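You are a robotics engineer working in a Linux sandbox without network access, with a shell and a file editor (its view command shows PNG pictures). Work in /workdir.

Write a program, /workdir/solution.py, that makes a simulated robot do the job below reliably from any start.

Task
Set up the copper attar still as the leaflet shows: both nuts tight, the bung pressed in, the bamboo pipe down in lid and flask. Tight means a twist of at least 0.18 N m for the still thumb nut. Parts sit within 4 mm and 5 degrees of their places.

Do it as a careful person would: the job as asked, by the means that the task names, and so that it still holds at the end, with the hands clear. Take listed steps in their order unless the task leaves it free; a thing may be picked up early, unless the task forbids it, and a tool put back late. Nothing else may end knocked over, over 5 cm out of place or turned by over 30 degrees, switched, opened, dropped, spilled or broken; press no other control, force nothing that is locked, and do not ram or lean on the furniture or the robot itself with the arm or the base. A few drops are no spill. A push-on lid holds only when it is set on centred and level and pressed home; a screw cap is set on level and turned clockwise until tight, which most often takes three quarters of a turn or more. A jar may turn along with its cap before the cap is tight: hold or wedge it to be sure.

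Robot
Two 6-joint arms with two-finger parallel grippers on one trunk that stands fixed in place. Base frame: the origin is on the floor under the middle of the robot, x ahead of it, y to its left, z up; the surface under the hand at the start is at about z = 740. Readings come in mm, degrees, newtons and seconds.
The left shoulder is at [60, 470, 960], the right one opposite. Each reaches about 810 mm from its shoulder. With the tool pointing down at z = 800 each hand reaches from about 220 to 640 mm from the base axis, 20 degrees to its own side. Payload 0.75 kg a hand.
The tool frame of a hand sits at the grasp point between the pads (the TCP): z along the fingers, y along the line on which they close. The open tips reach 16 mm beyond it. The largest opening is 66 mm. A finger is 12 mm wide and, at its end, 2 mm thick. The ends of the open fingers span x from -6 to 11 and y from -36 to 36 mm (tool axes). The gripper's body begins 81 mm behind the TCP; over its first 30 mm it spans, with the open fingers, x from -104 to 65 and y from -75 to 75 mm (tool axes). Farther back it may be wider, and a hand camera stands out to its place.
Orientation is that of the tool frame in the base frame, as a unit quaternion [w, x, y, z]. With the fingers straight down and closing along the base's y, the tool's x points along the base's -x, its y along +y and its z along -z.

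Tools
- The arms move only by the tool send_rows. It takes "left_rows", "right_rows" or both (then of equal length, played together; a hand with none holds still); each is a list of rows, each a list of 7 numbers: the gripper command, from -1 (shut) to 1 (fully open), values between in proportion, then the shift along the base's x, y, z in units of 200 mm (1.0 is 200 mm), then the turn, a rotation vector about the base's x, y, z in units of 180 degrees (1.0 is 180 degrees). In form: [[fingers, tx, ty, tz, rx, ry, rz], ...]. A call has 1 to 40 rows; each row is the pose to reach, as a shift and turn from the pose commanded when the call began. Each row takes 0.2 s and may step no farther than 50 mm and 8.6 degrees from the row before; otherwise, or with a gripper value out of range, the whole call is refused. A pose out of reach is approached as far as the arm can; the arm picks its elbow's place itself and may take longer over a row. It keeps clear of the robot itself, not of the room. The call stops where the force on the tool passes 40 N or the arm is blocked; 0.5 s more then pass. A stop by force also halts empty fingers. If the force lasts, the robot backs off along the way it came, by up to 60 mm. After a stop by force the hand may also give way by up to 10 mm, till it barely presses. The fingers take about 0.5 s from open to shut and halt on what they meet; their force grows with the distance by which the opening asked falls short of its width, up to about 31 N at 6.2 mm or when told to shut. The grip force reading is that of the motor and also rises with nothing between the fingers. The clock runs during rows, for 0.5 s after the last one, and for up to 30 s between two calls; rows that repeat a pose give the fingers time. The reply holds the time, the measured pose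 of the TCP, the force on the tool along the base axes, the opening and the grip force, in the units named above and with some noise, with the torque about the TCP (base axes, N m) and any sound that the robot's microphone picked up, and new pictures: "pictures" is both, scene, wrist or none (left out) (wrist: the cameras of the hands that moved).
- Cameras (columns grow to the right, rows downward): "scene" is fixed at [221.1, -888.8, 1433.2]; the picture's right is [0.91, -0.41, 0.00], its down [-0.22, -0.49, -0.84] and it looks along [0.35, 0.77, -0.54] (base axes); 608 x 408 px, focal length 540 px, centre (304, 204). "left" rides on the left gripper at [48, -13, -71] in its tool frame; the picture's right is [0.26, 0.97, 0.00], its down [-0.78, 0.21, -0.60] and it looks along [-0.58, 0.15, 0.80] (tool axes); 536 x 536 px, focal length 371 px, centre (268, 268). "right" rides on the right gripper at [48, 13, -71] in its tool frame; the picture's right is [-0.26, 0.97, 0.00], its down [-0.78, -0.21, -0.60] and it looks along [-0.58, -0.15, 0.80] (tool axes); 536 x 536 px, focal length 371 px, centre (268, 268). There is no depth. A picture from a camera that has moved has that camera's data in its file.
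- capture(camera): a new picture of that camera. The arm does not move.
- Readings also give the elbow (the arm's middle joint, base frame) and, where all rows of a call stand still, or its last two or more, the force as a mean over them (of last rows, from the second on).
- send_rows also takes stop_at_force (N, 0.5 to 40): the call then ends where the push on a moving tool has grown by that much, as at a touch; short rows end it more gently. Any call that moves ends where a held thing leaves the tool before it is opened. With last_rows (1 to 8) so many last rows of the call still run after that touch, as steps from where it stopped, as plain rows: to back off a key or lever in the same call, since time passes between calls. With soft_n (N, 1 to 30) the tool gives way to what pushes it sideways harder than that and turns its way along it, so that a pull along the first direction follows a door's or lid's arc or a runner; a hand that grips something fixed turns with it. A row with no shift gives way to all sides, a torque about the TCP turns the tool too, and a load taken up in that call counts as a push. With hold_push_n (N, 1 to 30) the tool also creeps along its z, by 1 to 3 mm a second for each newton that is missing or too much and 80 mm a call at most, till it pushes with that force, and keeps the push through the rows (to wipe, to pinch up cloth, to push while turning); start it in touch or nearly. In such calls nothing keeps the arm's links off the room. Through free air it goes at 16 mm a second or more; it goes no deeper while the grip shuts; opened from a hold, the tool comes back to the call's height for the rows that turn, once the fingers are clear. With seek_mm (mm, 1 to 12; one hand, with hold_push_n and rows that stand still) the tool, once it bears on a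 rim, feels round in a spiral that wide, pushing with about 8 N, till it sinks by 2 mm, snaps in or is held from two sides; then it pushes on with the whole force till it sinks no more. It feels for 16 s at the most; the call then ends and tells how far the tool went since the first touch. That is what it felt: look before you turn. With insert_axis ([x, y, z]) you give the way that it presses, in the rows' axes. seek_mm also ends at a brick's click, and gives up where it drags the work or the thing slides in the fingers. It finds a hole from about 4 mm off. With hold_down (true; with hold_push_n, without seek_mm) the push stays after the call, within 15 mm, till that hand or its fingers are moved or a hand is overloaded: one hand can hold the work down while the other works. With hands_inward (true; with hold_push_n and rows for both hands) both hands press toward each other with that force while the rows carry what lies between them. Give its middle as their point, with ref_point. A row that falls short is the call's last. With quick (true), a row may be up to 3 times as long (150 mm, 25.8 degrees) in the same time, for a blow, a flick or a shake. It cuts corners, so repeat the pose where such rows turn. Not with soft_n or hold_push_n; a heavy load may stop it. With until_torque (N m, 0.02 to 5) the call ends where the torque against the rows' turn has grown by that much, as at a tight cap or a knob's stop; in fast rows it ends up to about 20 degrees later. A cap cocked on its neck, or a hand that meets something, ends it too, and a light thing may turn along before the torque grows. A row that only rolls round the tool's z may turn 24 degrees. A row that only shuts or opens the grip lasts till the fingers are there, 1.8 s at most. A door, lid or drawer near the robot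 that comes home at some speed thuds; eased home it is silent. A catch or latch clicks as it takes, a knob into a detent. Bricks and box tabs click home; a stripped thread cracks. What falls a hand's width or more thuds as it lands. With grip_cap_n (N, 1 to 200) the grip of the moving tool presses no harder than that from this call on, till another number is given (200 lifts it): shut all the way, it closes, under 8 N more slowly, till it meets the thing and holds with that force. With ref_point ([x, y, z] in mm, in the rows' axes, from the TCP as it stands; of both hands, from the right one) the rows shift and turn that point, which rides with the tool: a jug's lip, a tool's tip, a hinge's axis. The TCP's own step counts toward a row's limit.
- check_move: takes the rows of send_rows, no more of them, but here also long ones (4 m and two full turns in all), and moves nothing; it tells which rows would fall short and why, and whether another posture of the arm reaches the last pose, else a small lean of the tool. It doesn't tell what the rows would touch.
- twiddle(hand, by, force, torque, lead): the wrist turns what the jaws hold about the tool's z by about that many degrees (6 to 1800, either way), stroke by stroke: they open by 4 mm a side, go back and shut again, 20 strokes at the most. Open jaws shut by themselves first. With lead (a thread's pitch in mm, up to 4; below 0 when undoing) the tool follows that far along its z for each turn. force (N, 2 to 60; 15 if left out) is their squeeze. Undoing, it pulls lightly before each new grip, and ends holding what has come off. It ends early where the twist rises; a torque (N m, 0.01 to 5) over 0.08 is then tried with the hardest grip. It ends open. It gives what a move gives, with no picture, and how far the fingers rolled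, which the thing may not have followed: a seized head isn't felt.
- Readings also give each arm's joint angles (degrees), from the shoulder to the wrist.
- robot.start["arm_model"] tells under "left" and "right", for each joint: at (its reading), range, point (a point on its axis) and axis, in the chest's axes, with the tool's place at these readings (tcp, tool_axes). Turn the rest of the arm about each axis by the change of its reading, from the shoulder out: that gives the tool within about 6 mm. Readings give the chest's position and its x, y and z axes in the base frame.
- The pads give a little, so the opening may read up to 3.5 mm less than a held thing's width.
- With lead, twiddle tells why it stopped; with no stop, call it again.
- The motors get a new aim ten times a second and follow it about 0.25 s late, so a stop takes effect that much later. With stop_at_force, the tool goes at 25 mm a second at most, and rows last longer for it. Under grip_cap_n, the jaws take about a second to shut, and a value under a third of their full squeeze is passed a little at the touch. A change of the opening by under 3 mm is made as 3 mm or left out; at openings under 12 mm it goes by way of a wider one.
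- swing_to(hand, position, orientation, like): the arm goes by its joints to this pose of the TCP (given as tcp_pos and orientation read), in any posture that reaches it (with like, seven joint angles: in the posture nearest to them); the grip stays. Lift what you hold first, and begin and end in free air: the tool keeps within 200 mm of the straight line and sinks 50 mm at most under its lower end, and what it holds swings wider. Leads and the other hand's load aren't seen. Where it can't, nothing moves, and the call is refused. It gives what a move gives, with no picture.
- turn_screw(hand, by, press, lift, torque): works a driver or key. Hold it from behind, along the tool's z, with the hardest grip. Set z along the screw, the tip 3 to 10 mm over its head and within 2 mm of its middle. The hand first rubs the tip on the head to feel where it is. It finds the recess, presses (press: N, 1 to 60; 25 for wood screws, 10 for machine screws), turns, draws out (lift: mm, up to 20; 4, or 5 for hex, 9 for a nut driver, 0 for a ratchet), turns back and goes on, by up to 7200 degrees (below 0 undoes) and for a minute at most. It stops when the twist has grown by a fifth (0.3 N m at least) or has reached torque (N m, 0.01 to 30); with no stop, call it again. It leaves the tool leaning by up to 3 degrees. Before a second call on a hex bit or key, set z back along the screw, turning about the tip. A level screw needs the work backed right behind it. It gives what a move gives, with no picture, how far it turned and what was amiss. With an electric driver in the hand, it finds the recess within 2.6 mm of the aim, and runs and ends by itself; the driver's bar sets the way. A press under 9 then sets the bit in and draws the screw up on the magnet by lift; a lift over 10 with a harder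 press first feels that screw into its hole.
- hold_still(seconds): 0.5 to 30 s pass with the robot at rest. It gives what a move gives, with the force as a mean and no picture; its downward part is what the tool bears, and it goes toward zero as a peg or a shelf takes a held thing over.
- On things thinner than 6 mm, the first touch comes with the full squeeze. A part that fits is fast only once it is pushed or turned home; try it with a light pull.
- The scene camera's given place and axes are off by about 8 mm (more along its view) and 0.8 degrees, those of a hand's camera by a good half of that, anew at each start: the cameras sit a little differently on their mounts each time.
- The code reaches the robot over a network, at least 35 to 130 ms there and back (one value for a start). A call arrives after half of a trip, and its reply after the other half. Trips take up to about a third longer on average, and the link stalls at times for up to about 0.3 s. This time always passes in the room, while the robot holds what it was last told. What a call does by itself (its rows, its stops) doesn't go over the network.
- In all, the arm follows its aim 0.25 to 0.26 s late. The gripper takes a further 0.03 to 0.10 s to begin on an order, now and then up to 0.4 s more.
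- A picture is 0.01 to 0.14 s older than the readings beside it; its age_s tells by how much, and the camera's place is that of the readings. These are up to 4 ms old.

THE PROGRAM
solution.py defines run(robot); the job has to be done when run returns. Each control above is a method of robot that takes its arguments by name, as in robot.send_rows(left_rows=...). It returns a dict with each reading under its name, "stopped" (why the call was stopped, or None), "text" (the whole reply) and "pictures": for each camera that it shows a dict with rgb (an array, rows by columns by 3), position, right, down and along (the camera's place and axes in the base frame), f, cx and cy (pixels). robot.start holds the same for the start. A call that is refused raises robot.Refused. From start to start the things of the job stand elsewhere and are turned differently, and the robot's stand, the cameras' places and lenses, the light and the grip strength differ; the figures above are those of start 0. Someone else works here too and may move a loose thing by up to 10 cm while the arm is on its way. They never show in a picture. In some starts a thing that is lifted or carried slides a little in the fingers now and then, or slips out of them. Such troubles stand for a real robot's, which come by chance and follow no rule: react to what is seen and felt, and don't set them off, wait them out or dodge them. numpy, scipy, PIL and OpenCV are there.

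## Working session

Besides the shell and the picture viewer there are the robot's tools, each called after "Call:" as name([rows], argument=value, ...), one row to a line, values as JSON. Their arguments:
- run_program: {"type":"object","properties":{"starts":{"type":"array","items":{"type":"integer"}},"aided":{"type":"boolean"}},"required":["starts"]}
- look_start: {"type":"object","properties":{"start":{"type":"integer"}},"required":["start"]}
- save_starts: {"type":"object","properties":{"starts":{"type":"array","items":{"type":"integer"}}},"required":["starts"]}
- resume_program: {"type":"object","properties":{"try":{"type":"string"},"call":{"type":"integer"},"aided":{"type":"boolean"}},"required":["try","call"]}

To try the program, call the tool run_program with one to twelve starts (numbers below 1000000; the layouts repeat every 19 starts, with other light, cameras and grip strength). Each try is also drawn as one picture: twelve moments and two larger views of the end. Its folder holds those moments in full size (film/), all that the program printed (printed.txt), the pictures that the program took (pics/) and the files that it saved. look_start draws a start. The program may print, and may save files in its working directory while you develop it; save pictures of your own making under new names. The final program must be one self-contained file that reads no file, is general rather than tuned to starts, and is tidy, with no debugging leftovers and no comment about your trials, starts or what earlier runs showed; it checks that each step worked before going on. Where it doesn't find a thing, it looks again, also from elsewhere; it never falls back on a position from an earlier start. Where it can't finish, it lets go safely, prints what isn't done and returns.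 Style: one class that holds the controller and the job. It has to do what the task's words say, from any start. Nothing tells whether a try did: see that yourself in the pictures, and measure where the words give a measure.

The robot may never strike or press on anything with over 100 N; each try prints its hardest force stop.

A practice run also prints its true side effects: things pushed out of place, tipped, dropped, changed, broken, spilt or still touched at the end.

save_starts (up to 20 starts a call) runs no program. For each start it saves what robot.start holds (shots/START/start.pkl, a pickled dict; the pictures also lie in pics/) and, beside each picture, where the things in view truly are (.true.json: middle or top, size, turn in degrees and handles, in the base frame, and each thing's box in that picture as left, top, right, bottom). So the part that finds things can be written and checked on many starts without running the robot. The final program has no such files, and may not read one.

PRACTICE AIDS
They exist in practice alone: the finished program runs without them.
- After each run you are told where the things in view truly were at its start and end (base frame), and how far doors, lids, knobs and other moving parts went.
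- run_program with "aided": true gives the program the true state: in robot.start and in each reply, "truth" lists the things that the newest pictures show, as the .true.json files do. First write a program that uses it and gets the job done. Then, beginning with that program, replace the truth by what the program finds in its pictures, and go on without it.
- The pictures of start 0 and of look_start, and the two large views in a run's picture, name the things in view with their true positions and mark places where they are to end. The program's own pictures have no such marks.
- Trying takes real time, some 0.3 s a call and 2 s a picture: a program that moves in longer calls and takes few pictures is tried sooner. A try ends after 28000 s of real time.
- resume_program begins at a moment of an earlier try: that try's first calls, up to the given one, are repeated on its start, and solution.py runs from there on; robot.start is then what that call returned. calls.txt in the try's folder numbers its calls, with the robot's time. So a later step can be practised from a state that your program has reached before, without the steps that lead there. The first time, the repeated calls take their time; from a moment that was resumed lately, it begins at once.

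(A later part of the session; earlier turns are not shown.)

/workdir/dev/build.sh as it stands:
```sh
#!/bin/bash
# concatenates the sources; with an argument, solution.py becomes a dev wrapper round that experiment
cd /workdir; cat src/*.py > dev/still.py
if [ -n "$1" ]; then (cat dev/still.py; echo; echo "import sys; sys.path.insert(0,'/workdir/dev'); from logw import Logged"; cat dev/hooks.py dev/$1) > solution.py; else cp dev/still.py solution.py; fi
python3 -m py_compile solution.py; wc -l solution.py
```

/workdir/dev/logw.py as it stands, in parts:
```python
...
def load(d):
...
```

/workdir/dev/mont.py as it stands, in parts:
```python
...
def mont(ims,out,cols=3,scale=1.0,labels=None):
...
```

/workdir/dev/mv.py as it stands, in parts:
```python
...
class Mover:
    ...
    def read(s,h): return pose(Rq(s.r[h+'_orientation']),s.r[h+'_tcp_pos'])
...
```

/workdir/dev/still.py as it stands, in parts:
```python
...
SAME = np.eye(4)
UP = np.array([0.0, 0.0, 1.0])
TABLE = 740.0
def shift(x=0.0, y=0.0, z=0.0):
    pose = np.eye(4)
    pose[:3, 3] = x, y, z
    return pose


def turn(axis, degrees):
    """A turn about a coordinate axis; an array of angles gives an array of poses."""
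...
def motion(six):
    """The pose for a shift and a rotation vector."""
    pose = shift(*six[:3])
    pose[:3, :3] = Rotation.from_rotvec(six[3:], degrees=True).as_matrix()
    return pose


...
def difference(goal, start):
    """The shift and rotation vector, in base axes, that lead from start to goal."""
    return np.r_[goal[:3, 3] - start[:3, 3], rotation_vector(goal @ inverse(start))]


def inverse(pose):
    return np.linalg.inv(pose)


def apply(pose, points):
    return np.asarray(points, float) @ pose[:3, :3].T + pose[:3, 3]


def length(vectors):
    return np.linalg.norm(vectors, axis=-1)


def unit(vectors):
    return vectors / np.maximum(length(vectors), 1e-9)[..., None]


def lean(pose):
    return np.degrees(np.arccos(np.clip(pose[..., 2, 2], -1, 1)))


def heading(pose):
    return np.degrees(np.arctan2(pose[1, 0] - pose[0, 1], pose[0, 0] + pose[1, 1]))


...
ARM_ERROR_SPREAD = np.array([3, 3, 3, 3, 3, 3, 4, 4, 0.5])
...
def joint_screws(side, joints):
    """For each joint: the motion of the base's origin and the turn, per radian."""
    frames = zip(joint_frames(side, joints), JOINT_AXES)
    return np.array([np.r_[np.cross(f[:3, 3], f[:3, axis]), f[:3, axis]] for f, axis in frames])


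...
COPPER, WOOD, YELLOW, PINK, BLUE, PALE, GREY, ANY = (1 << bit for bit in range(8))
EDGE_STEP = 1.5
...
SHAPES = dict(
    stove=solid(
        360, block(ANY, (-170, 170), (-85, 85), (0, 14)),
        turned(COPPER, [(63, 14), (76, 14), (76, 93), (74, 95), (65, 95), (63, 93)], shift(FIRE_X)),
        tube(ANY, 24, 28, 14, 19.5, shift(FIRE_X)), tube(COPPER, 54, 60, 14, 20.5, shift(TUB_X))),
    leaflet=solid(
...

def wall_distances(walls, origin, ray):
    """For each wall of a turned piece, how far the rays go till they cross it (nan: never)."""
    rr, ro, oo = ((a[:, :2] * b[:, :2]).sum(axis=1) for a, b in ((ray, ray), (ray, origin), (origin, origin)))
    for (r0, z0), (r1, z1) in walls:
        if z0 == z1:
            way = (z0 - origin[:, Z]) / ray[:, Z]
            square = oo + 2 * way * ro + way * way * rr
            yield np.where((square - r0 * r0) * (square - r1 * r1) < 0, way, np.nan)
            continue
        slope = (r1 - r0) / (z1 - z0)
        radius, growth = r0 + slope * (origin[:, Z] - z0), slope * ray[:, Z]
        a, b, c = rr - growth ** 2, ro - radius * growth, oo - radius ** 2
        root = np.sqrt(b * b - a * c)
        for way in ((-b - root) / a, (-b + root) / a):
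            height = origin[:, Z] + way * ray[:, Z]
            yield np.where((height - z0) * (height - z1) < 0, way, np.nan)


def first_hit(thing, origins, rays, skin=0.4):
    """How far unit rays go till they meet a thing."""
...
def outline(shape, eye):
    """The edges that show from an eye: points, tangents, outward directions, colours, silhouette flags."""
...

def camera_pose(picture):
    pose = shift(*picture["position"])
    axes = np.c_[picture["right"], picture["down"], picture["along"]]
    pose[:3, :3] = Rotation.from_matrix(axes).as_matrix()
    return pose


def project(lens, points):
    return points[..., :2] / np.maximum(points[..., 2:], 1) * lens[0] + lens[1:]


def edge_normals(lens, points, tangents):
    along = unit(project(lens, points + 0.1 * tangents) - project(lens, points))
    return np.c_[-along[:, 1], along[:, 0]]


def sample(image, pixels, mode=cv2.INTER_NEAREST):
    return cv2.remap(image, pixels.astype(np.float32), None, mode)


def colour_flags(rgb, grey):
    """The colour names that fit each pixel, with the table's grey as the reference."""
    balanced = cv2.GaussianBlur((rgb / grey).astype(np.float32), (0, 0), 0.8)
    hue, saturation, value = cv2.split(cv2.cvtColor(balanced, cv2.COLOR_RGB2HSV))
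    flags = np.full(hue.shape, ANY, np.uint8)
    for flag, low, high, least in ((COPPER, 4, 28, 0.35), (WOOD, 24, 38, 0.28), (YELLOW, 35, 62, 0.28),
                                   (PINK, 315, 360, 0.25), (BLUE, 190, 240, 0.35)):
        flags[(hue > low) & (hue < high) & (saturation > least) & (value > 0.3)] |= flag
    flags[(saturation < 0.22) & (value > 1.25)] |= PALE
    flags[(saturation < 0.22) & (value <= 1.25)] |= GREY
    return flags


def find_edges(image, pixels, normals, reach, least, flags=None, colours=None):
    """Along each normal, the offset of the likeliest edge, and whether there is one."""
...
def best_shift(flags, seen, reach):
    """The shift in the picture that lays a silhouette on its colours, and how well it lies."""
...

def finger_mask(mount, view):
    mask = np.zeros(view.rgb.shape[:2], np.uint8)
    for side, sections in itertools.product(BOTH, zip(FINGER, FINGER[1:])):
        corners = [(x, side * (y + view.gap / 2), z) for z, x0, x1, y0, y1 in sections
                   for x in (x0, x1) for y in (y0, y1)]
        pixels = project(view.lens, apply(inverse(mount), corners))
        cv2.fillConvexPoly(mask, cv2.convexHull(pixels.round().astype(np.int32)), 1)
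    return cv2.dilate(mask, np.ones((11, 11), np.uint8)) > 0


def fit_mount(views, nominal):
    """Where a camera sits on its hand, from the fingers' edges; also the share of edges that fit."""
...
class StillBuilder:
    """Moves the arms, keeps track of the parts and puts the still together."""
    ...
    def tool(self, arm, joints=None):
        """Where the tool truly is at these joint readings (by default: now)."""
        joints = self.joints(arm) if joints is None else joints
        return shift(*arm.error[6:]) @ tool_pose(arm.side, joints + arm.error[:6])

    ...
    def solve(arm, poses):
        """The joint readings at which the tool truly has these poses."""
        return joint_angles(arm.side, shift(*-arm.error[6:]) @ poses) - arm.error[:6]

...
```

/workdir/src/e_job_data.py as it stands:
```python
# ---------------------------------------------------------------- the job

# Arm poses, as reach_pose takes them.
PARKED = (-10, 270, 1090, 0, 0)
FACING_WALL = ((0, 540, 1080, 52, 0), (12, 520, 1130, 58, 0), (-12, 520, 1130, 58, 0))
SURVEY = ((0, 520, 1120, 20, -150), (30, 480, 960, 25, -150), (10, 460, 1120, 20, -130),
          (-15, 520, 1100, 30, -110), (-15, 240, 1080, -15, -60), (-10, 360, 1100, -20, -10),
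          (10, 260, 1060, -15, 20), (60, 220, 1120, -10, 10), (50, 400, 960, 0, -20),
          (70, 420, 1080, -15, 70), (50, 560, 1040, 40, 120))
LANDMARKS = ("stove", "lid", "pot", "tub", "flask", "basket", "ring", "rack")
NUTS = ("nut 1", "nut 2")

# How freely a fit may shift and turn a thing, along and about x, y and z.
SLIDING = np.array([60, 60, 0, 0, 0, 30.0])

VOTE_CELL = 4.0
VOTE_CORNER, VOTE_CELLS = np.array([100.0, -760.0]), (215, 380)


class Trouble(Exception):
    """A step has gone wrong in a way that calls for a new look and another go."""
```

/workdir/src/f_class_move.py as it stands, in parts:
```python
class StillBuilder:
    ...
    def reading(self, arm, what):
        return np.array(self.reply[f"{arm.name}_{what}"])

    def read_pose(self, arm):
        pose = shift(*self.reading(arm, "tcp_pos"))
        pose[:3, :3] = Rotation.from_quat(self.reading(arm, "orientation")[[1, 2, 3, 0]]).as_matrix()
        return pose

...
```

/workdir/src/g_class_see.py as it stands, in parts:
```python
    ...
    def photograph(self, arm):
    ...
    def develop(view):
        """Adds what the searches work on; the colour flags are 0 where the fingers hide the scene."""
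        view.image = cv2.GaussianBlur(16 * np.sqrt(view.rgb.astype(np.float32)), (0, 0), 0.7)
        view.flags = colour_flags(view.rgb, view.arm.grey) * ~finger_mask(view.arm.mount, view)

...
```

View /workdir/v/m.png

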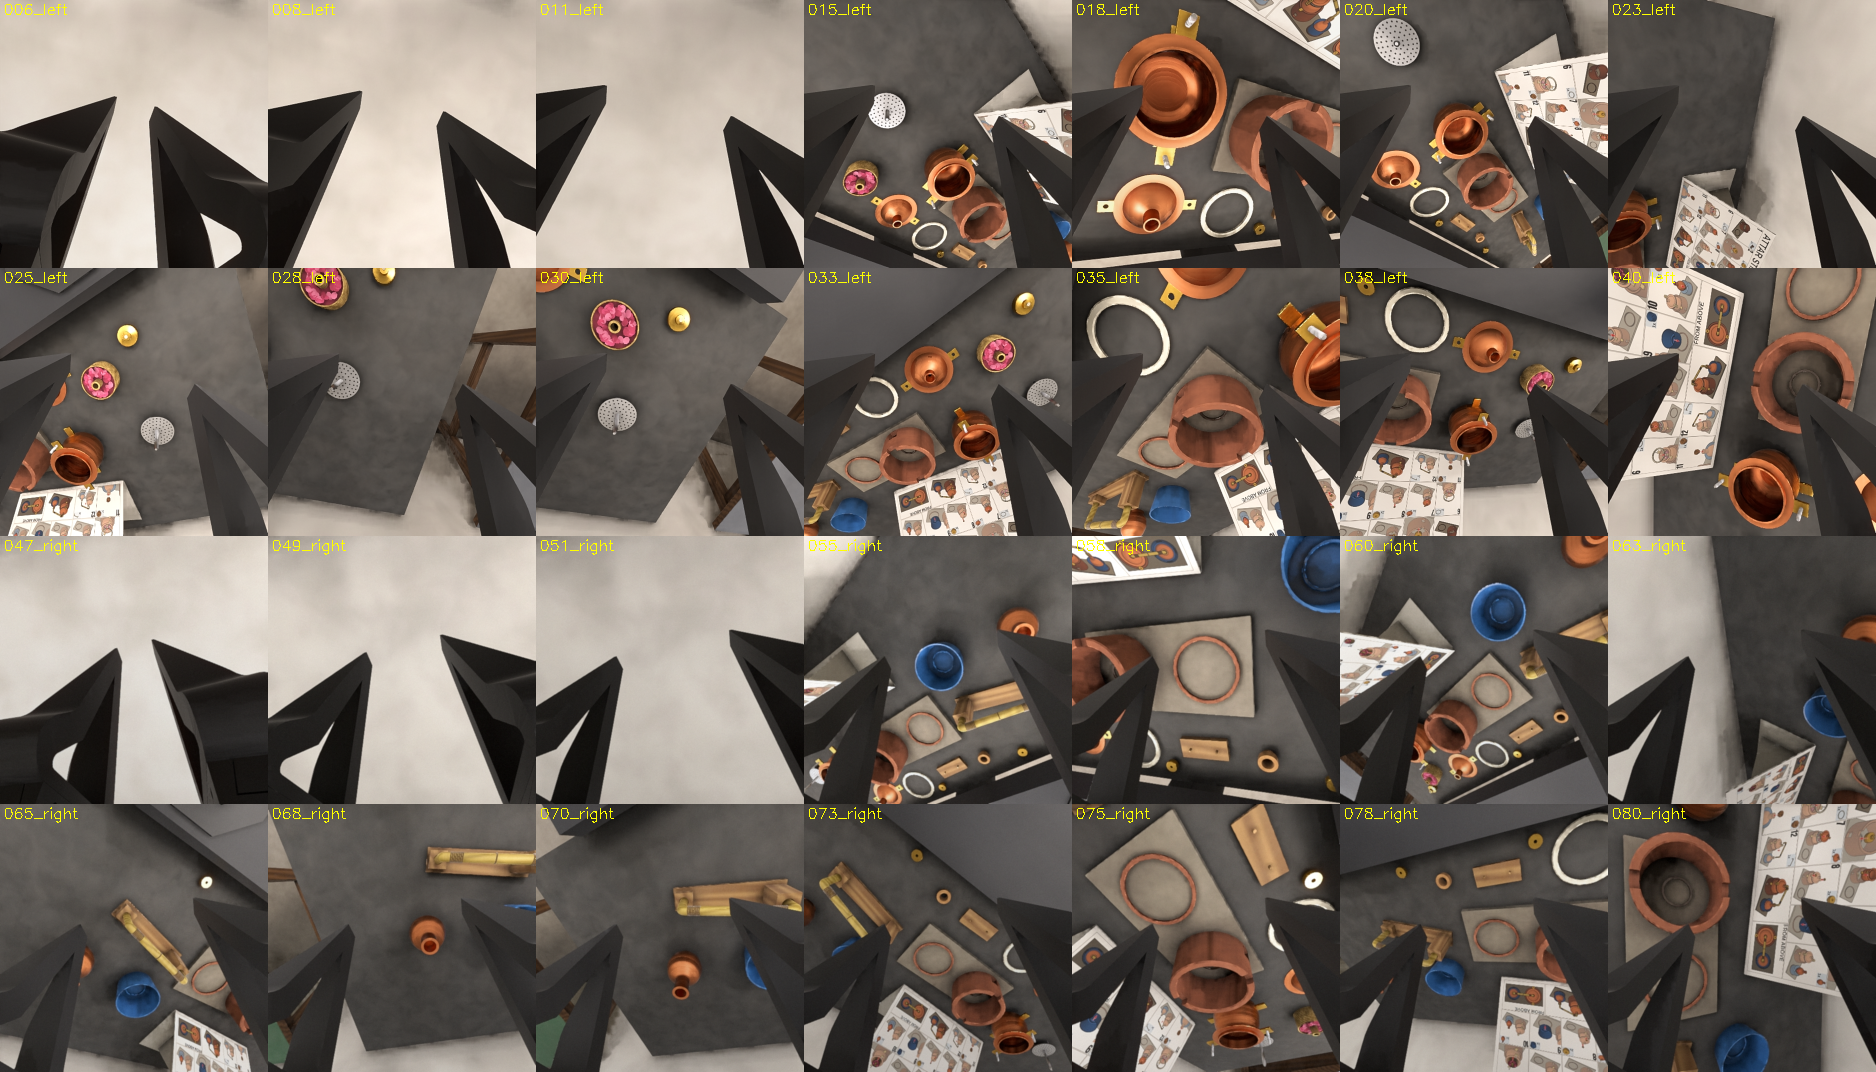

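```bash
cd /workdir/src; cat >> g_class_see.py <<'E'
    def edges_in(self, view, name, border=-4):
        """The points of a thing's outline that a picture should show, a few pixels apart."""
        thing, camera = self.things[name], self.camera(view)
        eye, turned_by = camera[:3, 3], thing.pose[:3, :3].T
        points, tangents, outward, colours, rim = outline(thing.shape, apply(inverse(thing.pose), eye))
        points = apply(thing.pose, points)
        local = apply(inverse(camera), points)
        pixels, scale = project(view.lens, local), view.lens[0] / np.maximum(local[:, Z], 1)
        use = (local[:, Z] > 20) & (abs(pixels - view.lens[1:]) < view.lens[1:] + border).all(axis=1)
        use = np.flatnonzero(use & (np.arange(len(use)) * 0.618 % 1 < scale * EDGE_STEP / 2.5))
        if border < 0 and len(use):
            use = use[sample(view.flags, pixels[use, None])[:, 0] > 0]
        for other in self.things.values():
            to_eye = eye - points[use]
            use = use[first_hit(other, points[use], unit(to_eye)) > length(to_eye)]
        normals = edge_normals(view.lens, local[use], tangents[use] @ turned_by @ camera[:3, :3])
        inward = -(normals * local[use, :2]).sum(axis=1) / local[use, Z]
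        slopes = np.c_[normals, inward] @ camera[:3, :3].T * scale[use, None]
        sign = np.where((slopes * (outward[use] @ turned_by)).sum(axis=1) < 0, -1, 1)[:, None]
        return Record(points=points[use], pixels=pixels[use], normals=normals * sign, slopes=slopes * sign,
                      colours=colours[use], rim=rim[use], scale=scale[use], count=len(use))

    def match(self, view, name, reach):
        """How far the picture's edges lie from a thing's outline, and the weight of each finding."""
        seen = self.edges_in(view, name, reach if reach > 10 else -4)
        if seen.count < 8:
            return seen, np.zeros(seen.count), np.zeros(seen.count)
        if reach > 10:
            moved, score = best_shift(view.flags, seen, reach)
            return seen, seen.normals @ moved, np.full(seen.count, max(score - 0.2, 0) / seen.count)
        offsets, found = find_edges(view.image, seen.pixels, seen.normals, reach, 5, view.flags, seen.colours)
        return seen, offsets, found * np.where(seen.rim, 1, 0.5) / (2 + 0.5 * seen.scale ** 2)

    def agreement(self, views, name):
        """The share of a thing's silhouette that the pictures show where it should be."""
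        agreeing, total = 0, 5
        for view in views:
            seen, offsets, weights = self.match(view, name, 4)
            agreeing += (seen.rim & (weights > 0) & (abs(offsets) < 0.8 + 0.5 * seen.scale)).sum()
            total += seen.rim.sum()
        return agreeing / total

    def group(self, names, spread, frame=None):
        """Things that a fit moves as one, by about this spread along and round the frame's axes."""
        first = self.things[names[0]]
        frame = shift(*apply(first.pose, first.shape.middle)) if frame is None else frame
        return Record(names=names, spread=np.array(spread, float), frame=frame)

    def fit(self, views, groups, reaches, calibrate=False):
        """Moves groups of things, and if asked the arms' errors, till outlines lie on the pictures' edges."""
        spread = np.concatenate([ARM_ERROR_SPREAD * calibrate] * 2 + [group.spread for group in groups])
        state = np.zeros(len(spread))
        state[:18] = np.concatenate([arm.error / ARM_ERROR_SPREAD for arm in self.arms])
        for reach in reaches:
            rows = []
            for view, (k, group) in itertools.product(views, enumerate(groups)):
                first = 9 * (view.arm.side < 0)
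                screws = np.radians(joint_screws(view.arm.side, view.joints + view.arm.error[:6]))
                for name in group.names:
                    seen, offsets, weights = self.match(view, name, reach)
                    slopes, axes = np.zeros((seen.count, len(spread))), group.frame[:3, :3]
                    by_joints = np.c_[seen.slopes, np.cross(seen.points, seen.slopes)] @ screws.T
                    by_turn = np.radians(np.cross(seen.points - group.frame[:3, 3], seen.slopes))
                    slopes[:, first:first + 9] = -np.c_[by_joints, seen.slopes]
                    slopes[:, 18 + 6 * k:24 + 6 * k] = np.c_[seen.slopes @ axes, by_turn @ axes]
                    rows.append((slopes * spread, offsets, weights))
            step = robust_step(*map(np.concatenate, zip(*rows)), state, max(0.6, reach / 5))
            state += step
            step *= spread
            for arm, change in zip(self.arms, step[:18].reshape(2, 9)):
                arm.error = arm.error + change
            for group, change in zip(groups, step[18:].reshape(-1, 6)):
                moved = group.frame @ motion(change) @ inverse(group.frame)
                group.frame = moved @ group.frame
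                for name in group.names:
                    self.things[name].pose = moved @ self.things[name].pose

    def suppose(self, name, pose):
        self.things[name] = Record(shape=shape_of(name), pose=pose)

    def likely_poses(self, views, name, attitudes, count):
        """Where on the table the pictures' colours fit a thing's ground plan, in any of the attitudes."""
        shape, layers = shape_of(name), {}
        cameras = [inverse(self.camera(view)) for view in views]
        yaws = turn(Z, np.arange(0, shape.period or 1, 5))
        poses = [yaw @ attitude for attitude in attitudes for yaw in yaws]
        best, which = np.zeros(VOTE_CELLS, np.float32), np.zeros(VOTE_CELLS, int)
        for k, pose in enumerate(poses):
            score = np.zeros(VOTE_CELLS, np.float32)
            marks = plan_marks(shape, pose)
            for colour, height, inside, outside in marks:
                if (colour, height) not in layers:
                    layers[colour, height] = colour_layer(views, cameras, colour, TABLE + height)
                for (i, j), add in ((inside, np.add), (outside, np.subtract)):
                    add(score, layers[colour, height][i:i + VOTE_CELLS[0], j:j + VOTE_CELLS[1]], out=score)
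            score /= len(marks)
            which[score > best] = k
            best = np.maximum(best, score)
        found = []
        while len(found) < count and best.max() > 0.08:
            i, j = np.unravel_index(best.argmax(), VOTE_CELLS)
            found.append(shift(*VOTE_CORNER + VOTE_CELL * np.array([i, j]), TABLE) @ poses[which[i, j]])
            cv2.circle(best, (int(j), int(i)), int(min(shape.radius, 40) / VOTE_CELL) + 2, 0, -1)
        return found

    def find_landmark(self, views, name):
        """A rough place for a large thing, from pictures whose cameras may be degrees off."""
        guesses = []
        for view in views:
            guesses += [pose for pose in self.likely_poses([view], name, [SAME], 1)
                        if all(length(difference(pose, guess)) > 40 for guess in guesses)]

        def support(pose):
            self.suppose(name, pose)
            scores = (best_shift(view.flags, self.edges_in(view, name, 50), 50)[1] for view in views)
            return 0 if self.overlaps(name, 0.5) else sum(score ** 2 for score in scores)

        if guesses:
            self.suppose(name, max(guesses, key=support))

    def overlaps(self, name, share):
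        """Whether a thing's middle is nearer to another's than this share of their sizes."""
        thing = self.things[name]
        return any(length((apply(other.pose, other.shape.middle) - apply(thing.pose, thing.shape.middle))[:2])
                   < share * 2 * min(other.shape.radius, thing.shape.radius)
                   for other in self.things.values() if other is not thing)

    def calibrate_arms(self, views):
        """Finds the joints' true zeros, as those with which all pictures agree on the landmarks."""
        for arm in self.arms:
            own = [view for view in views if view.arm is arm]
            table = [(x, y, TABLE) for x in range(260, 640, 12) for y in range(-560, 561, 12)]
            greys = np.vstack([sample(view.rgb * ~finger_mask(arm.mount, view)[..., None],
                                      project(view.lens, apply(inverse(self.camera(view)), table))[None])[0]
                               for view in own])
            arm.grey = table_grey(greys[greys.min(axis=1) > 0])
            for view in own:
                self.develop(view)
        for name in LANDMARKS:
            self.find_landmark(views, name)
        self.fit(views, [self.group([name], SLIDING) for name in self.things], (60, 30, 14), calibrate=True)

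    def find(self, views, name):
        """Searches the pictures for a thing anywhere on the table; tells how well it was seen."""
        self.things.pop(name, None)
        results = []
        for pose in self.likely_poses(views, name, [shift(z=12 * (name == "pipe"))], 4):
            self.suppose(name, pose)
            self.fit(views, [self.group([name], SLIDING)], (8, 4))
            results.append((self.agreement(views, name), self.things[name].pose))
        self.things[name].pose = max(results, key=lambda result: result[0])[1]
        return [round(float(r[0]), 2) for r in results]

E
python3 - <<'E'
import re
s=open('c_pictures.py').read()
s=s.replace('''def colour_flags(rgb, grey):''','''def table_grey(samples):
    """The table's colour, from samples of which most show it."""
    plain = np.ptp(samples, axis=1) < 0.3 * samples.max(axis=1)
    return np.median(samples[plain], axis=0)


def colour_flags(rgb, grey):''')
s=s.replace('''    return flags

''','''    flags[(rgb[..., 0] > 247) & (rgb[..., 1] > 235)] |= YELLOW  # brass glints white
    return flags

''',1)
s=s.replace('''def finger_mask(mount, view):''','''def colour_layer(views, cameras, colour, height):
    """A padded map of a level plane: in what share of the pictures each spot shows a colour."""
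    corner = VOTE_CORNER - VOTE_CELL * VOTE_PAD
    plane = np.array([[0, VOTE_CELL, corner[X]], [VOTE_CELL, 0, corner[Y]], [0, 0, height], [0, 0, 1]])
    rows, columns = np.add(VOTE_CELLS, 2 * VOTE_PAD)
    votes, voters = np.zeros((2, rows, columns), np.uint8)
    for view, camera in zip(views, cameras):
        focal, across, down = view.lens
        warp = np.array([[focal, 0, across], [0, focal, down], [0, 0, 1]]) @ camera[:3] @ plane
        flags = cv2.warpPerspective(view.flags, warp, (columns, rows), flags=cv2.WARP_INVERSE_MAP)
        flags *= warp[2, 0] * np.arange(columns) > -warp[2, 1] * np.arange(rows)[:, None] - warp[2, 2]
        votes += (flags & colour) > 0
        voters += flags > 0
    return votes / (voters + np.float32(0.7))


def plan_marks(shape, pose):
    """Along a thing's silhouette from above: colour, height, and the map cells just in and outside."""
    points, _, outward, colours, rim = outline(shape, apply(inverse(pose), UP * 5000))
    points, outward = apply(pose, points), unit((outward @ pose[:3, :3].T)[:, :2])
    use = np.flatnonzero(rim & (colours != ANY))
    use = use[::1 + len(use) // 150]
    beside = np.c_[points[use, :2] + 3 * outward[use], np.full(len(use), -50)]
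    upward = np.broadcast_to(unit(UP + 1e-4), beside.shape)
    coloured = Record(**{**vars(shape), "pieces": [piece for piece in shape.pieces if piece.colour != ANY]})
    use = use[np.isinf(first_hit(Record(shape=coloured, pose=pose), beside, upward))]
    inside, outside = (np.round((points[use, :2] + way * outward[use]) / VOTE_CELL).astype(int) + VOTE_PAD
                       for way in (-3, 6))
    return list(zip(colours[use], np.round(points[use, Z] / 8) * 8, inside, outside))


def robust_step(slopes, offsets, weights, state, tolerance):
    """A least-squares step that ignores stray offsets and keeps the state near zero."""
    step = np.zeros(len(state))
    for width in (4 * tolerance, 2 * tolerance, tolerance, tolerance):
        weighted = slopes.T * (weights / (1 + ((offsets - slopes @ step) / width) ** 2))
        step = np.linalg.solve(weighted @ slopes + np.eye(len(state)), weighted @ offsets - state)
    return step


def finger_mask(mount, view):''')
s=s.replace('''

def camera_pose''','''# The map of the table on which things are searched for.
VOTE_CELL, VOTE_PAD = 4.0, 70
VOTE_CORNER, VOTE_CELLS = np.array([140.0, -720.0]), (200, 360)


def camera_pose''',1)
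open('c_pictures.py','w').write(s)
s=open('e_job_data.py').read()
s=re.sub(r'VOTE_CELL = 4.0\n.*\n\n','',s)
open('e_job_data.py','w').write(s)
s=open('b_parts.py').read()
s=s.replace('''def wall_distances''','''def shape_of(name):
    return SHAPES[name.split()[0]]


def wall_distances''',1)
open('b_parts.py','w').write(s)
E
cat > ../dev/off.py <<'E'
"""offline helpers: rebuild a StillBuilder and its views from a log"""
import sys,time,pickle,os,glob
from still import *
import still
from logw import load
from mont import mont
NAMES={'clay stove':'stove','spirit burner':'burner','still pot':'pot','steam sieve':'sieve','petal basket':'basket','sealing ring':'ring','still lid':'lid','cooling tub':'tub','receiver flask':'flask','bamboo pipe':'pipe','still thumb nut':'nut','cork bung':'bung','nut holder':'holder','pipe holder':'rack','leaflet':'leaflet'}
def things_of(r):
    t=r.get('truth') or [];return t['things'] if isinstance(t,dict) else t
def survey_of(d,n=22):
    L=load(d);b=StillBuilder(Record(start=L[0][3]));views=[];wall={'left':[],'right':[]};tr={}
    for _,name,kw,r in L:
        for x in things_of(r):
            if x['name'] in NAMES: tr[NAMES[x['name']],tuple(np.round(np.array(x['centre'])/5))]=x
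        if name=='capture':
            b.robot=Record(capture=lambda **k:r);arm=b.arms[kw['camera']=='right'];v=b.photograph(arm)
            (wall[arm.name] if lean(b.tool(arm))<133 and b.tool(arm)[2,3]>1060 else views).append(v)
            if len(views)==n: break
        elif 'left_tcp_pos' in r: b.reply=r
    for arm in b.arms: arm.mount,q=fit_mount(wall[arm.name][:3],arm.mount);arm.q=q
    return b,views,[(k[0],x) for k,x in tr.items()]
def err(b,name,tr):
    t=b.things[name];m=apply(t.pose,[0,0,t.shape.middle[2]]);c=[x for k,x in tr if k==name.split()[0]]
    if not c: return name+'?'
    x=min(c,key=lambda x:length(m-x['centre']));p=t.shape.period
    return '%s(%.1f,%.1f%s)'%(name,*(m-x['centre'])[:2],',%.1f'%((heading(t.pose)-x['yaw']+p/2)%p-p/2) if p else ',z%.1f,t%d/%d'%(m[2]-x['centre'][2],lean(t.pose),x['tilt']) if 'nut' in name or lean(t.pose)>3 else '')
def draw(b,v,sc=1.5,names=None):
    im=cv2.resize(v.rgb[...,::-1],None,fx=sc,fy=sc,interpolation=cv2.INTER_CUBIC)
    for n in names or b.things:
        s,o,w=b.match(v,n,4)
        for (x,y),ok,rim in zip((s.pixels+.5)*sc-.5,(w>0)&(abs(o)<.8+.5*s.scale),s.rim): cv2.circle(im,(int(x*8),int(y*8)),6,((0,255,0) if rim else (255,255,0)) if ok else (255,0,255),-1,16,3)
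    return im
E
cat > ../dev/o1.py <<'E'
from off import *
for d in sys.argv[1:]:
    b,V,tr=survey_of(d);t=time.time();b.calibrate_arms(V)
    print(d[-8:],[round(a.q,2) for a in b.arms],round(time.time()-t),' '.join(err(b,n,tr) for n in b.things))
    t=time.time();sc={}
    for n in list(SHAPES)[:-1]: sc[n]=b.find(V,n)
    print(round(time.time()-t),sc);t=time.time()
    b.fit(V,[b.group([n],SLIDING) for n in b.things],(6,4,3,2),calibrate=True)
    print(round(time.time()-t),' '.join(err(b,n,tr)+'%.2f'%b.agreement(V,n) for n in b.things));print([a.error.round(2) for a in b.arms])
    b.robot=None;pickle.dump((b,V,tr),open(d+'/cal.pkl','wb'))
E
../dev/build.sh; cd ../dev; OMP_NUM_THREADS=1 python3 o1.py /workdir/runs/012_start11 /workdir/runs/012_start15 & cd /workdir/dev; OMP_NUM_THREADS=1 python3 o1.py /workdir/runs/012_start8 /workdir/runs/012_start22; wait
```

```text
950 solution.py
2_start8 [np.float64(1.0), np.float64(1.0)] 44 stove(-4.9,1.0,-1.2) lid(-3.5,-0.8,-2.1) pot(-6.5,-0.5,0.7) tub(-7.0,1.3) flask(-4.9,1.7) basket(-4.5,-0.5) ring(-5.7,0.7) rack(-3.3,2.3,0.7)
16 {'stove': [0.67, 0.25, 0.24, 0.32], 'leaflet': [0.82, 0.59, 0.53, 0.61], 'pot': [0.64, 0.17, 0.21, 0.2], 'lid': [0.58, 0.02, 0.18, 0.09], 'tub': [0.83, 0.1], 'flask': [0.73, 0.1, 0.05, 0.09], 'basket': [0.71, 0.09, 0.16, 0.36], 'ring': [0.71, 0.18, 0.01, 0.1], 'rack': [0.67, 0.24, 0.33, 0.16], 'pipe': [0.65, 0.25, 0.19, 0.25], 'sieve': [0.78, 0.11, 0.14, 0.14], 'holder': [0.67, 0.47, 0.53, 0.39], 'burner': [0.73, 0.02, 0.0, 0.13], 'bung': [0.62, 0.17, 0.16, 0.19]}
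5 stove(-5.0,1.1,0.0)0.73 leaflet(-5.2,1.3,-0.3)0.83 pot(-6.7,0.7,0.4)0.67 lid(-4.4,0.2,-0.2)0.61 tub(-5.9,1.0)0.89 flask(-4.7,1.0)0.77 basket(-6.0,0.1)0.68 ring(-4.9,0.7)0.75 rack(-4.2,1.9,0.5)0.73 pipe(-4.6,2.0,0.6)0.69 sieve(-5.1,0.1)0.80 holder(-4.6,1.4,-0.1)0.72 burner(-4.6,-0.3)0.71 bung(-3.9,1.4)0.60
[array([ 0.58, -0.42,  0.4 , -1.36,  1.46,  0.73,  0.04, -0.03, -3.86]), array([-0.32, -0.05,  0.09,  1.2 ,  1.22,  1.86, -0.04,  0.02, -1.8 ])]
_start22 [np.float64(1.0), np.float64(1.0)] 38 stove(-4.1,-3.7,-1.6) lid(-0.5,-3.9,-0.6) pot(-1.5,-5.0,-1.1) tub(-7.6,-2.8) flask(-8.7,-3.9) basket(0.8,-5.1) ring(-3.2,-2.9) rack(-5.8,-3.0,1.3)
13 {'stove': [0.72, 0.24, 0.24, 0.23], 'leaflet': [0.69, 0.45, 0.42, 0.43], 'pot': [0.69, 0.18, 0.15, 0.17], 'lid': [0.73, 0.13, 0.1, 0.11], 'tub': [0.82, 0.11, 0.1], 'flask': [0.73, 0.06, 0.07, 0.34], 'basket': [0.88, 0.17], 'ring': [0.74, 0.0, 0.17, 0.04], 'rack': [0.71, 0.26, 0.25, 0.15], 'pipe': [0.66, 0.23, 0.09, 0.19], 'sieve': [0.8, 0.14, 0.11, 0.14], 'holder': [0.8, 0.54, 0.3, 0.44], 'burner': [0.68, 0.32, 0.16, 0.12], 'bung': [0.86, 0.22, 0.19, 0.2]}
5 stove(-3.9,-3.7,-0.7)0.76 leaflet(-4.1,-6.3,-0.4)0.82 pot(-2.5,-4.0,-0.7)0.70 lid(-0.9,-2.7,-0.5)0.82 tub(-7.1,-3.9)0.90 flask(-8.1,-4.9)0.78 basket(-0.1,-4.5)0.86 ring(-2.4,-2.4)0.76 rack(-6.7,-3.0,0.0)0.82 pipe(-6.4,-3.0,0.0)0.70 sieve(-1.3,-6.7)0.80 holder(-3.6,-2.1,-0.4)0.80 burner(0.1,-3.9)0.69 bung(-5.2,-1.5)0.92
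[array([-0.56, -0.35,  0.37,  0.56, -0.22,  0.04, -0.04, -1.26, -3.54]), array([ 0.17,  0.17,  0.11, -1.8 ,  1.69,  0.26,  0.04,  1.27, -0.81])]
_start11 [np.float64(1.0), np.float64(1.0)] 42 stove(6.0,2.6,-0.5) lid(5.2,0.4,0.4) pot(6.0,1.9,-0.7) tub(7.0,2.7) flask(-33.6,542.8) basket(5.7,1.5) ring(6.5,1.5) rack(9.3,3.6,2.1)
17 {'stove': [0.75, 0.27, 0.31, 0.29], 'leaflet': [0.75, 0.52, 0.54, 0.48], 'pot': [0.66, 0.22, 0.12, 0.08], 'lid': [0.76, 0.09, 0.11, 0.15], 'tub': [0.83, 0.09], 'flask': [0.64, 0.05, 0.08, 0.06], 'basket': [0.83, 0.14, 0.04], 'ring': [0.8, 0.52, 0.32, 0.05], 'rack': [0.67, 0.18, 0.1, 0.23], 'pipe': [0.56, 0.22, 0.17, 0.22], 'sieve': [0.85, 0.13, 0.11, 0.12], 'holder': [0.68, 0.55, 0.26, 0.5], 'burner': [0.77, 0.11, 0.1, 0.11], 'bung': [0.82, 0.19, 0.24, 0.07]}
5 stove(6.7,2.9,-0.1)0.80 leaflet(6.8,3.3,-0.2)0.81 pot(4.7,2.8,0.8)0.69 lid(6.0,1.6,0.3)0.78 tub(8.0,3.1)0.92 flask(9.1,2.0)0.74 basket(5.2,2.0)0.85 ring(6.5,1.6)0.79 rack(8.8,1.8,0.2)0.78 pipe(8.6,1.8,0.2)0.69 sieve(4.7,2.1)0.85 holder(7.4,1.2,0.3)0.77 burner(5.0,1.6)0.77 bung(8.2,1.8)0.88
[array([-0.05, -0.34,  0.15,  1.12, -1.1 , -1.67,  0.07, -0.41, -3.54]), array([ 0.75,  0.31, -0.4 , -1.44, -1.96, -0.3 , -0.1 ,  0.39, -0.86])]
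_start15 [np.float64(1.0), np.float64(1.0)] 40 stove(6.7,-3.6,-2.0) lid(10.8,-3.7,-1.7) pot(9.3,-2.5,-7.2) tub(6.2,-2.1) flask(7.6,-1.4) basket(9.5,-3.9) ring(9.1,-2.3) rack(8.2,-1.7,0.8)
17 {'stove': [0.63, 0.34, 0.24, 0.24], 'leaflet': [0.59, 0.05, 0.02, 0.38], 'pot': [0.64, 0.21, 0.19, 0.19], 'lid': [0.67, 0.16, 0.09, 0.12], 'tub': [0.78, 0.12], 'flask': [0.64, 0.08, 0.06, 0.33], 'basket': [0.73, 0.2, 0.28], 'ring': [0.65, 0.11, 0.1, 0.07], 'rack': [0.52, 0.27, 0.33, 0.09], 'pipe': [0.46, 0.17, 0.2, 0.1], 'sieve': [0.68, 0.19, 0.16, 0.07], 'holder': [0.72, 0.43, 0.5, 0.35], 'burner': [0.7, 0.0, 0.09, 0.06], 'bung': [0.73, 0.22, 0.06, 0.24]}
5 stove(7.9,-2.6,-0.3)0.70 leaflet(8.6,-2.4,-0.2)0.60 pot(7.6,-2.3,-0.3)0.68 lid(9.7,-1.9,-0.2)0.70 tub(6.3,-2.3)0.81 flask(7.5,-1.4)0.69 basket(9.9,-1.2)0.73 ring(8.8,-1.9)0.70 rack(7.9,-1.3,-179.6)0.55 pipe(7.6,-1.2,0.3)0.52 sieve(8.5,-2.9)0.62 holder(8.3,-1.6,0.0)0.72 burner(9.6,-1.9)0.67 bung(8.2,-1.2)0.80
[array([-0.13, -0.04, -0.37,  0.16, -1.57, -4.08, -0.04, -1.45, -4.09]), array([-0.2 ,  0.2 , -0.3 , -0.33, -1.92, -0.99,  0.02,  1.44, -2.66])]
```

```bash
cd /workdir/dev; export OMP_NUM_THREADS=1; cat > o2.py <<'E'
from off import *
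b,V,tr=pickle.load(open('/workdir/runs/012_start15/cal.pkl','rb'))
for i in range(3):
    b.fit(V,[b.group([n],SLIDING) for n in b.things],(4,3,3),calibrate=True)
    print([a.error.round(2) for a in b.arms],np.mean([b.agreement(V,n) for n in b.things]))
print([round(float(np.mean([a for a in [b.agreement([v],n) for n in b.things] if a>0])),2) for v in V])
mont([draw(b,V[i],1.7) for i in (1,8,12,19)],'../v/m.png',2)
E
python3 o2.py
```

```text
[array([-0.13, -0.06, -0.37,  0.15, -1.56, -4.08, -0.03, -1.44, -4.21]), array([-0.2 ,  0.19, -0.29, -0.33, -1.92, -0.99,  0.04,  1.44, -2.73])] 0.681090380190546
[array([-0.13, -0.06, -0.38,  0.15, -1.56, -4.08, -0.04, -1.44, -4.22]), array([-0.2 ,  0.19, -0.29, -0.33, -1.93, -0.99,  0.03,  1.44, -2.71])] 0.6806501231523789
[array([-0.13, -0.06, -0.38,  0.15, -1.56, -4.08, -0.04, -1.44, -4.22]), array([-0.2 ,  0.19, -0.29, -0.33, -1.92, -0.99,  0.04,  1.44, -2.71])] 0.6803354871445162
[0.64, 0.69, 0.63, 0.71, 0.57, 0.53, 0.69, 0.63, 0.59, 0.67, 0.71, 0.49, 0.56, 0.58, 0.67, 0.66, 0.67, 0.71, 0.72, 0.77, 0.64, 0.48]
```

View /workdir/v/m.png

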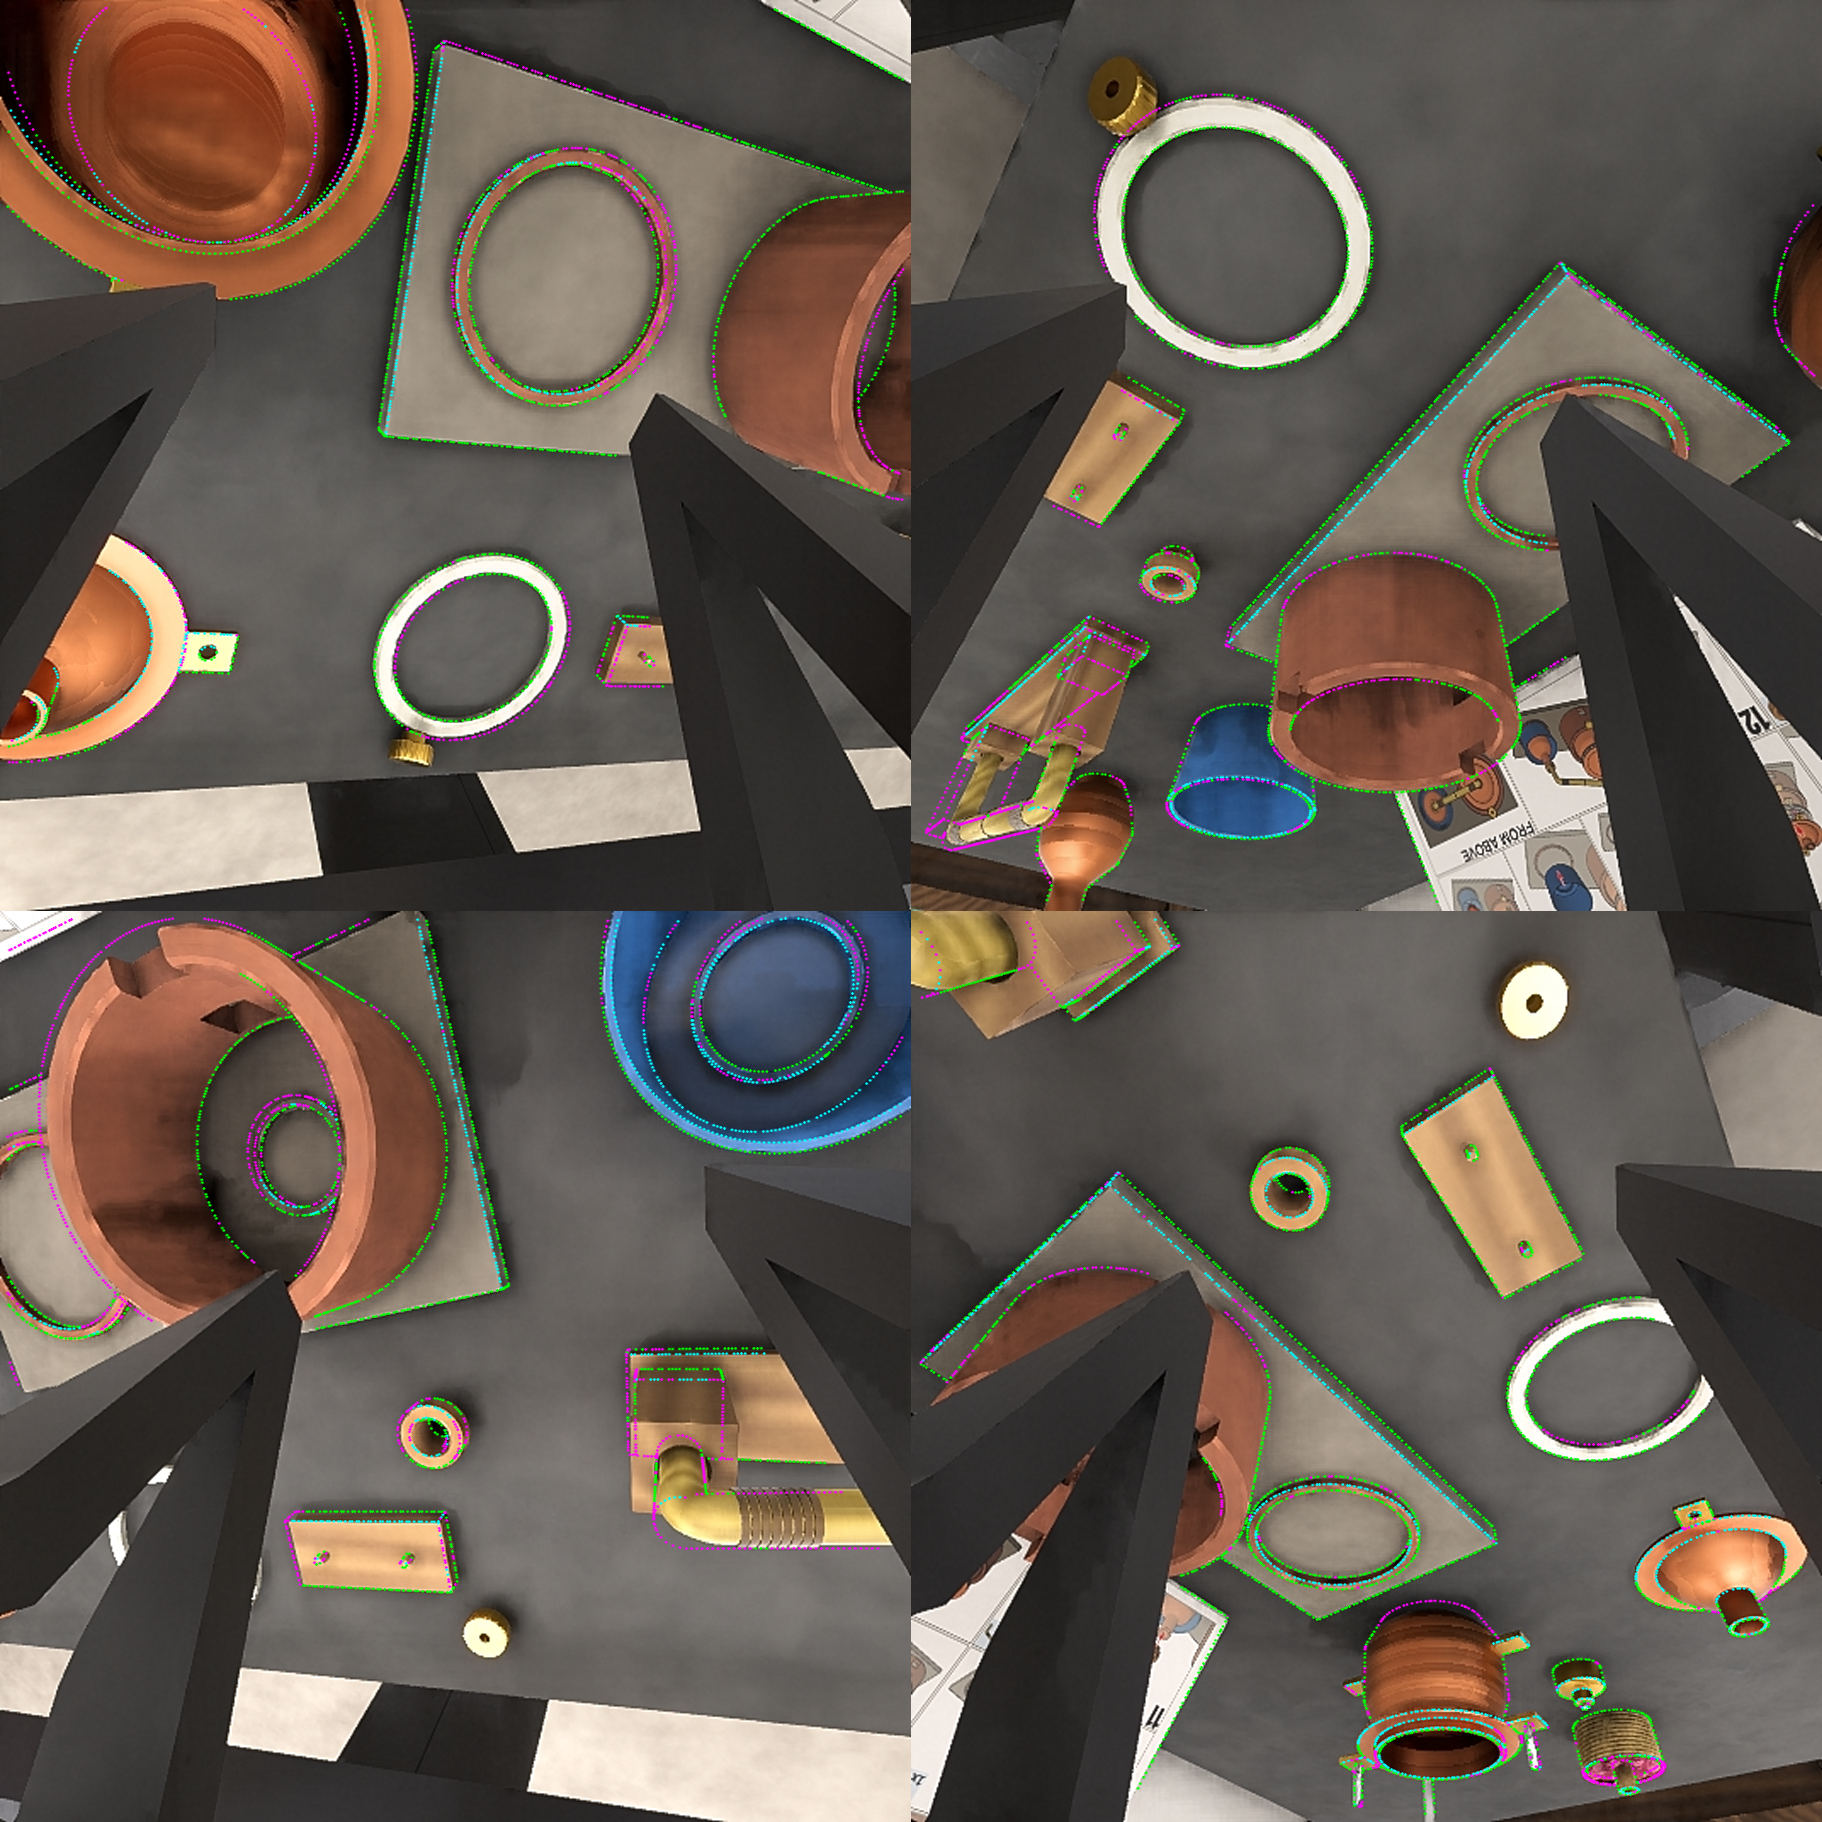

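```bash
cd /workdir/dev; export OMP_NUM_THREADS=1; cat > o3.py <<'E'
from off import *
L=load('/workdir/runs/012_start15');b=StillBuilder(Record(start=L[0][3]))
for a in b.arms: a.mount=inverse(b.read_pose(a))@camera_pose(b.reply['pictures'][a.name])
for _,name,kw,r in L:
    if name=='capture':
        a=b.arms[kw['camera']=='right'];p=r['pictures'][a.name];print(difference(camera_pose(p),b.read_pose(a)@a.mount).round(2),p.get('age_s'),p['f'],b.reading(a,'finger_gap'))
    else: b.reply=r
print({k:v for k,v in p.items() if k!='rgb'})
E
python3 o3.py | tail -16
```

```text
[-0.   -0.06 -0.17 -0.04  0.12  0.07] 0.051 371.1 65.9
[ 0.1   0.24 -0.19 -0.18 -0.08  0.09] 0.035 371.1 19.9
[ 0.18  0.45 -0.3  -0.12 -0.03 -0.05] 0.021 371.1 42.9
[ 0.18  0.33 -0.35 -0.13 -0.04  0.  ] 0.027 371.1 65.9
[ 0.24 -0.12 -0.27 -0.18 -0.03  0.07] 0.029 371.1 65.9
[ 0.5   0.19 -0.04 -0.19  0.06  0.04] 0.025 371.1 65.9
[-0.2  -0.17 -0.03 -0.18  0.07 -0.03] 0.028 371.1 65.9
[ 0.15  0.24 -0.06 -0.05  0.04  0.06] 0.031 371.1 65.9
[-0.39  0.06 -0.03  0.06 -0.02  0.09] 0.039 371.1 65.9
[ 0.04  0.38 -0.09 -0.05 -0.1   0.08] 0.032 371.1 65.9
[ 0.04  0.23 -0.2  -0.09 -0.06  0.06] 0.027 371.1 65.9
[-0.26 -0.05 -0.16 -0.05 -0.01  0.04] 0.02 371.1 65.9
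[-0.    0.17 -0.42 -0.04  0.03  0.07] 0.035 371.1 65.9
[ 0.13  0.25 -0.09 -0.14 -0.03  0.05] 0.046 371.1 65.9
[ 0.18  0.17  0.04 -0.13 -0.15 -0.01] 0.031 371.1 65.9
{'position': array([ 380.4,  -32.9, 1117.2]), 'right': array([ 0.8895, -0.0356,  0.4555]), 'down': array([-0.0871, -0.9919,  0.0926]), 'along': array([ 0.4486, -0.1221, -0.8853]), 'f': 371.1, 'cx': 268.0, 'cy': 268.0, 'age_s': 0.031}
```

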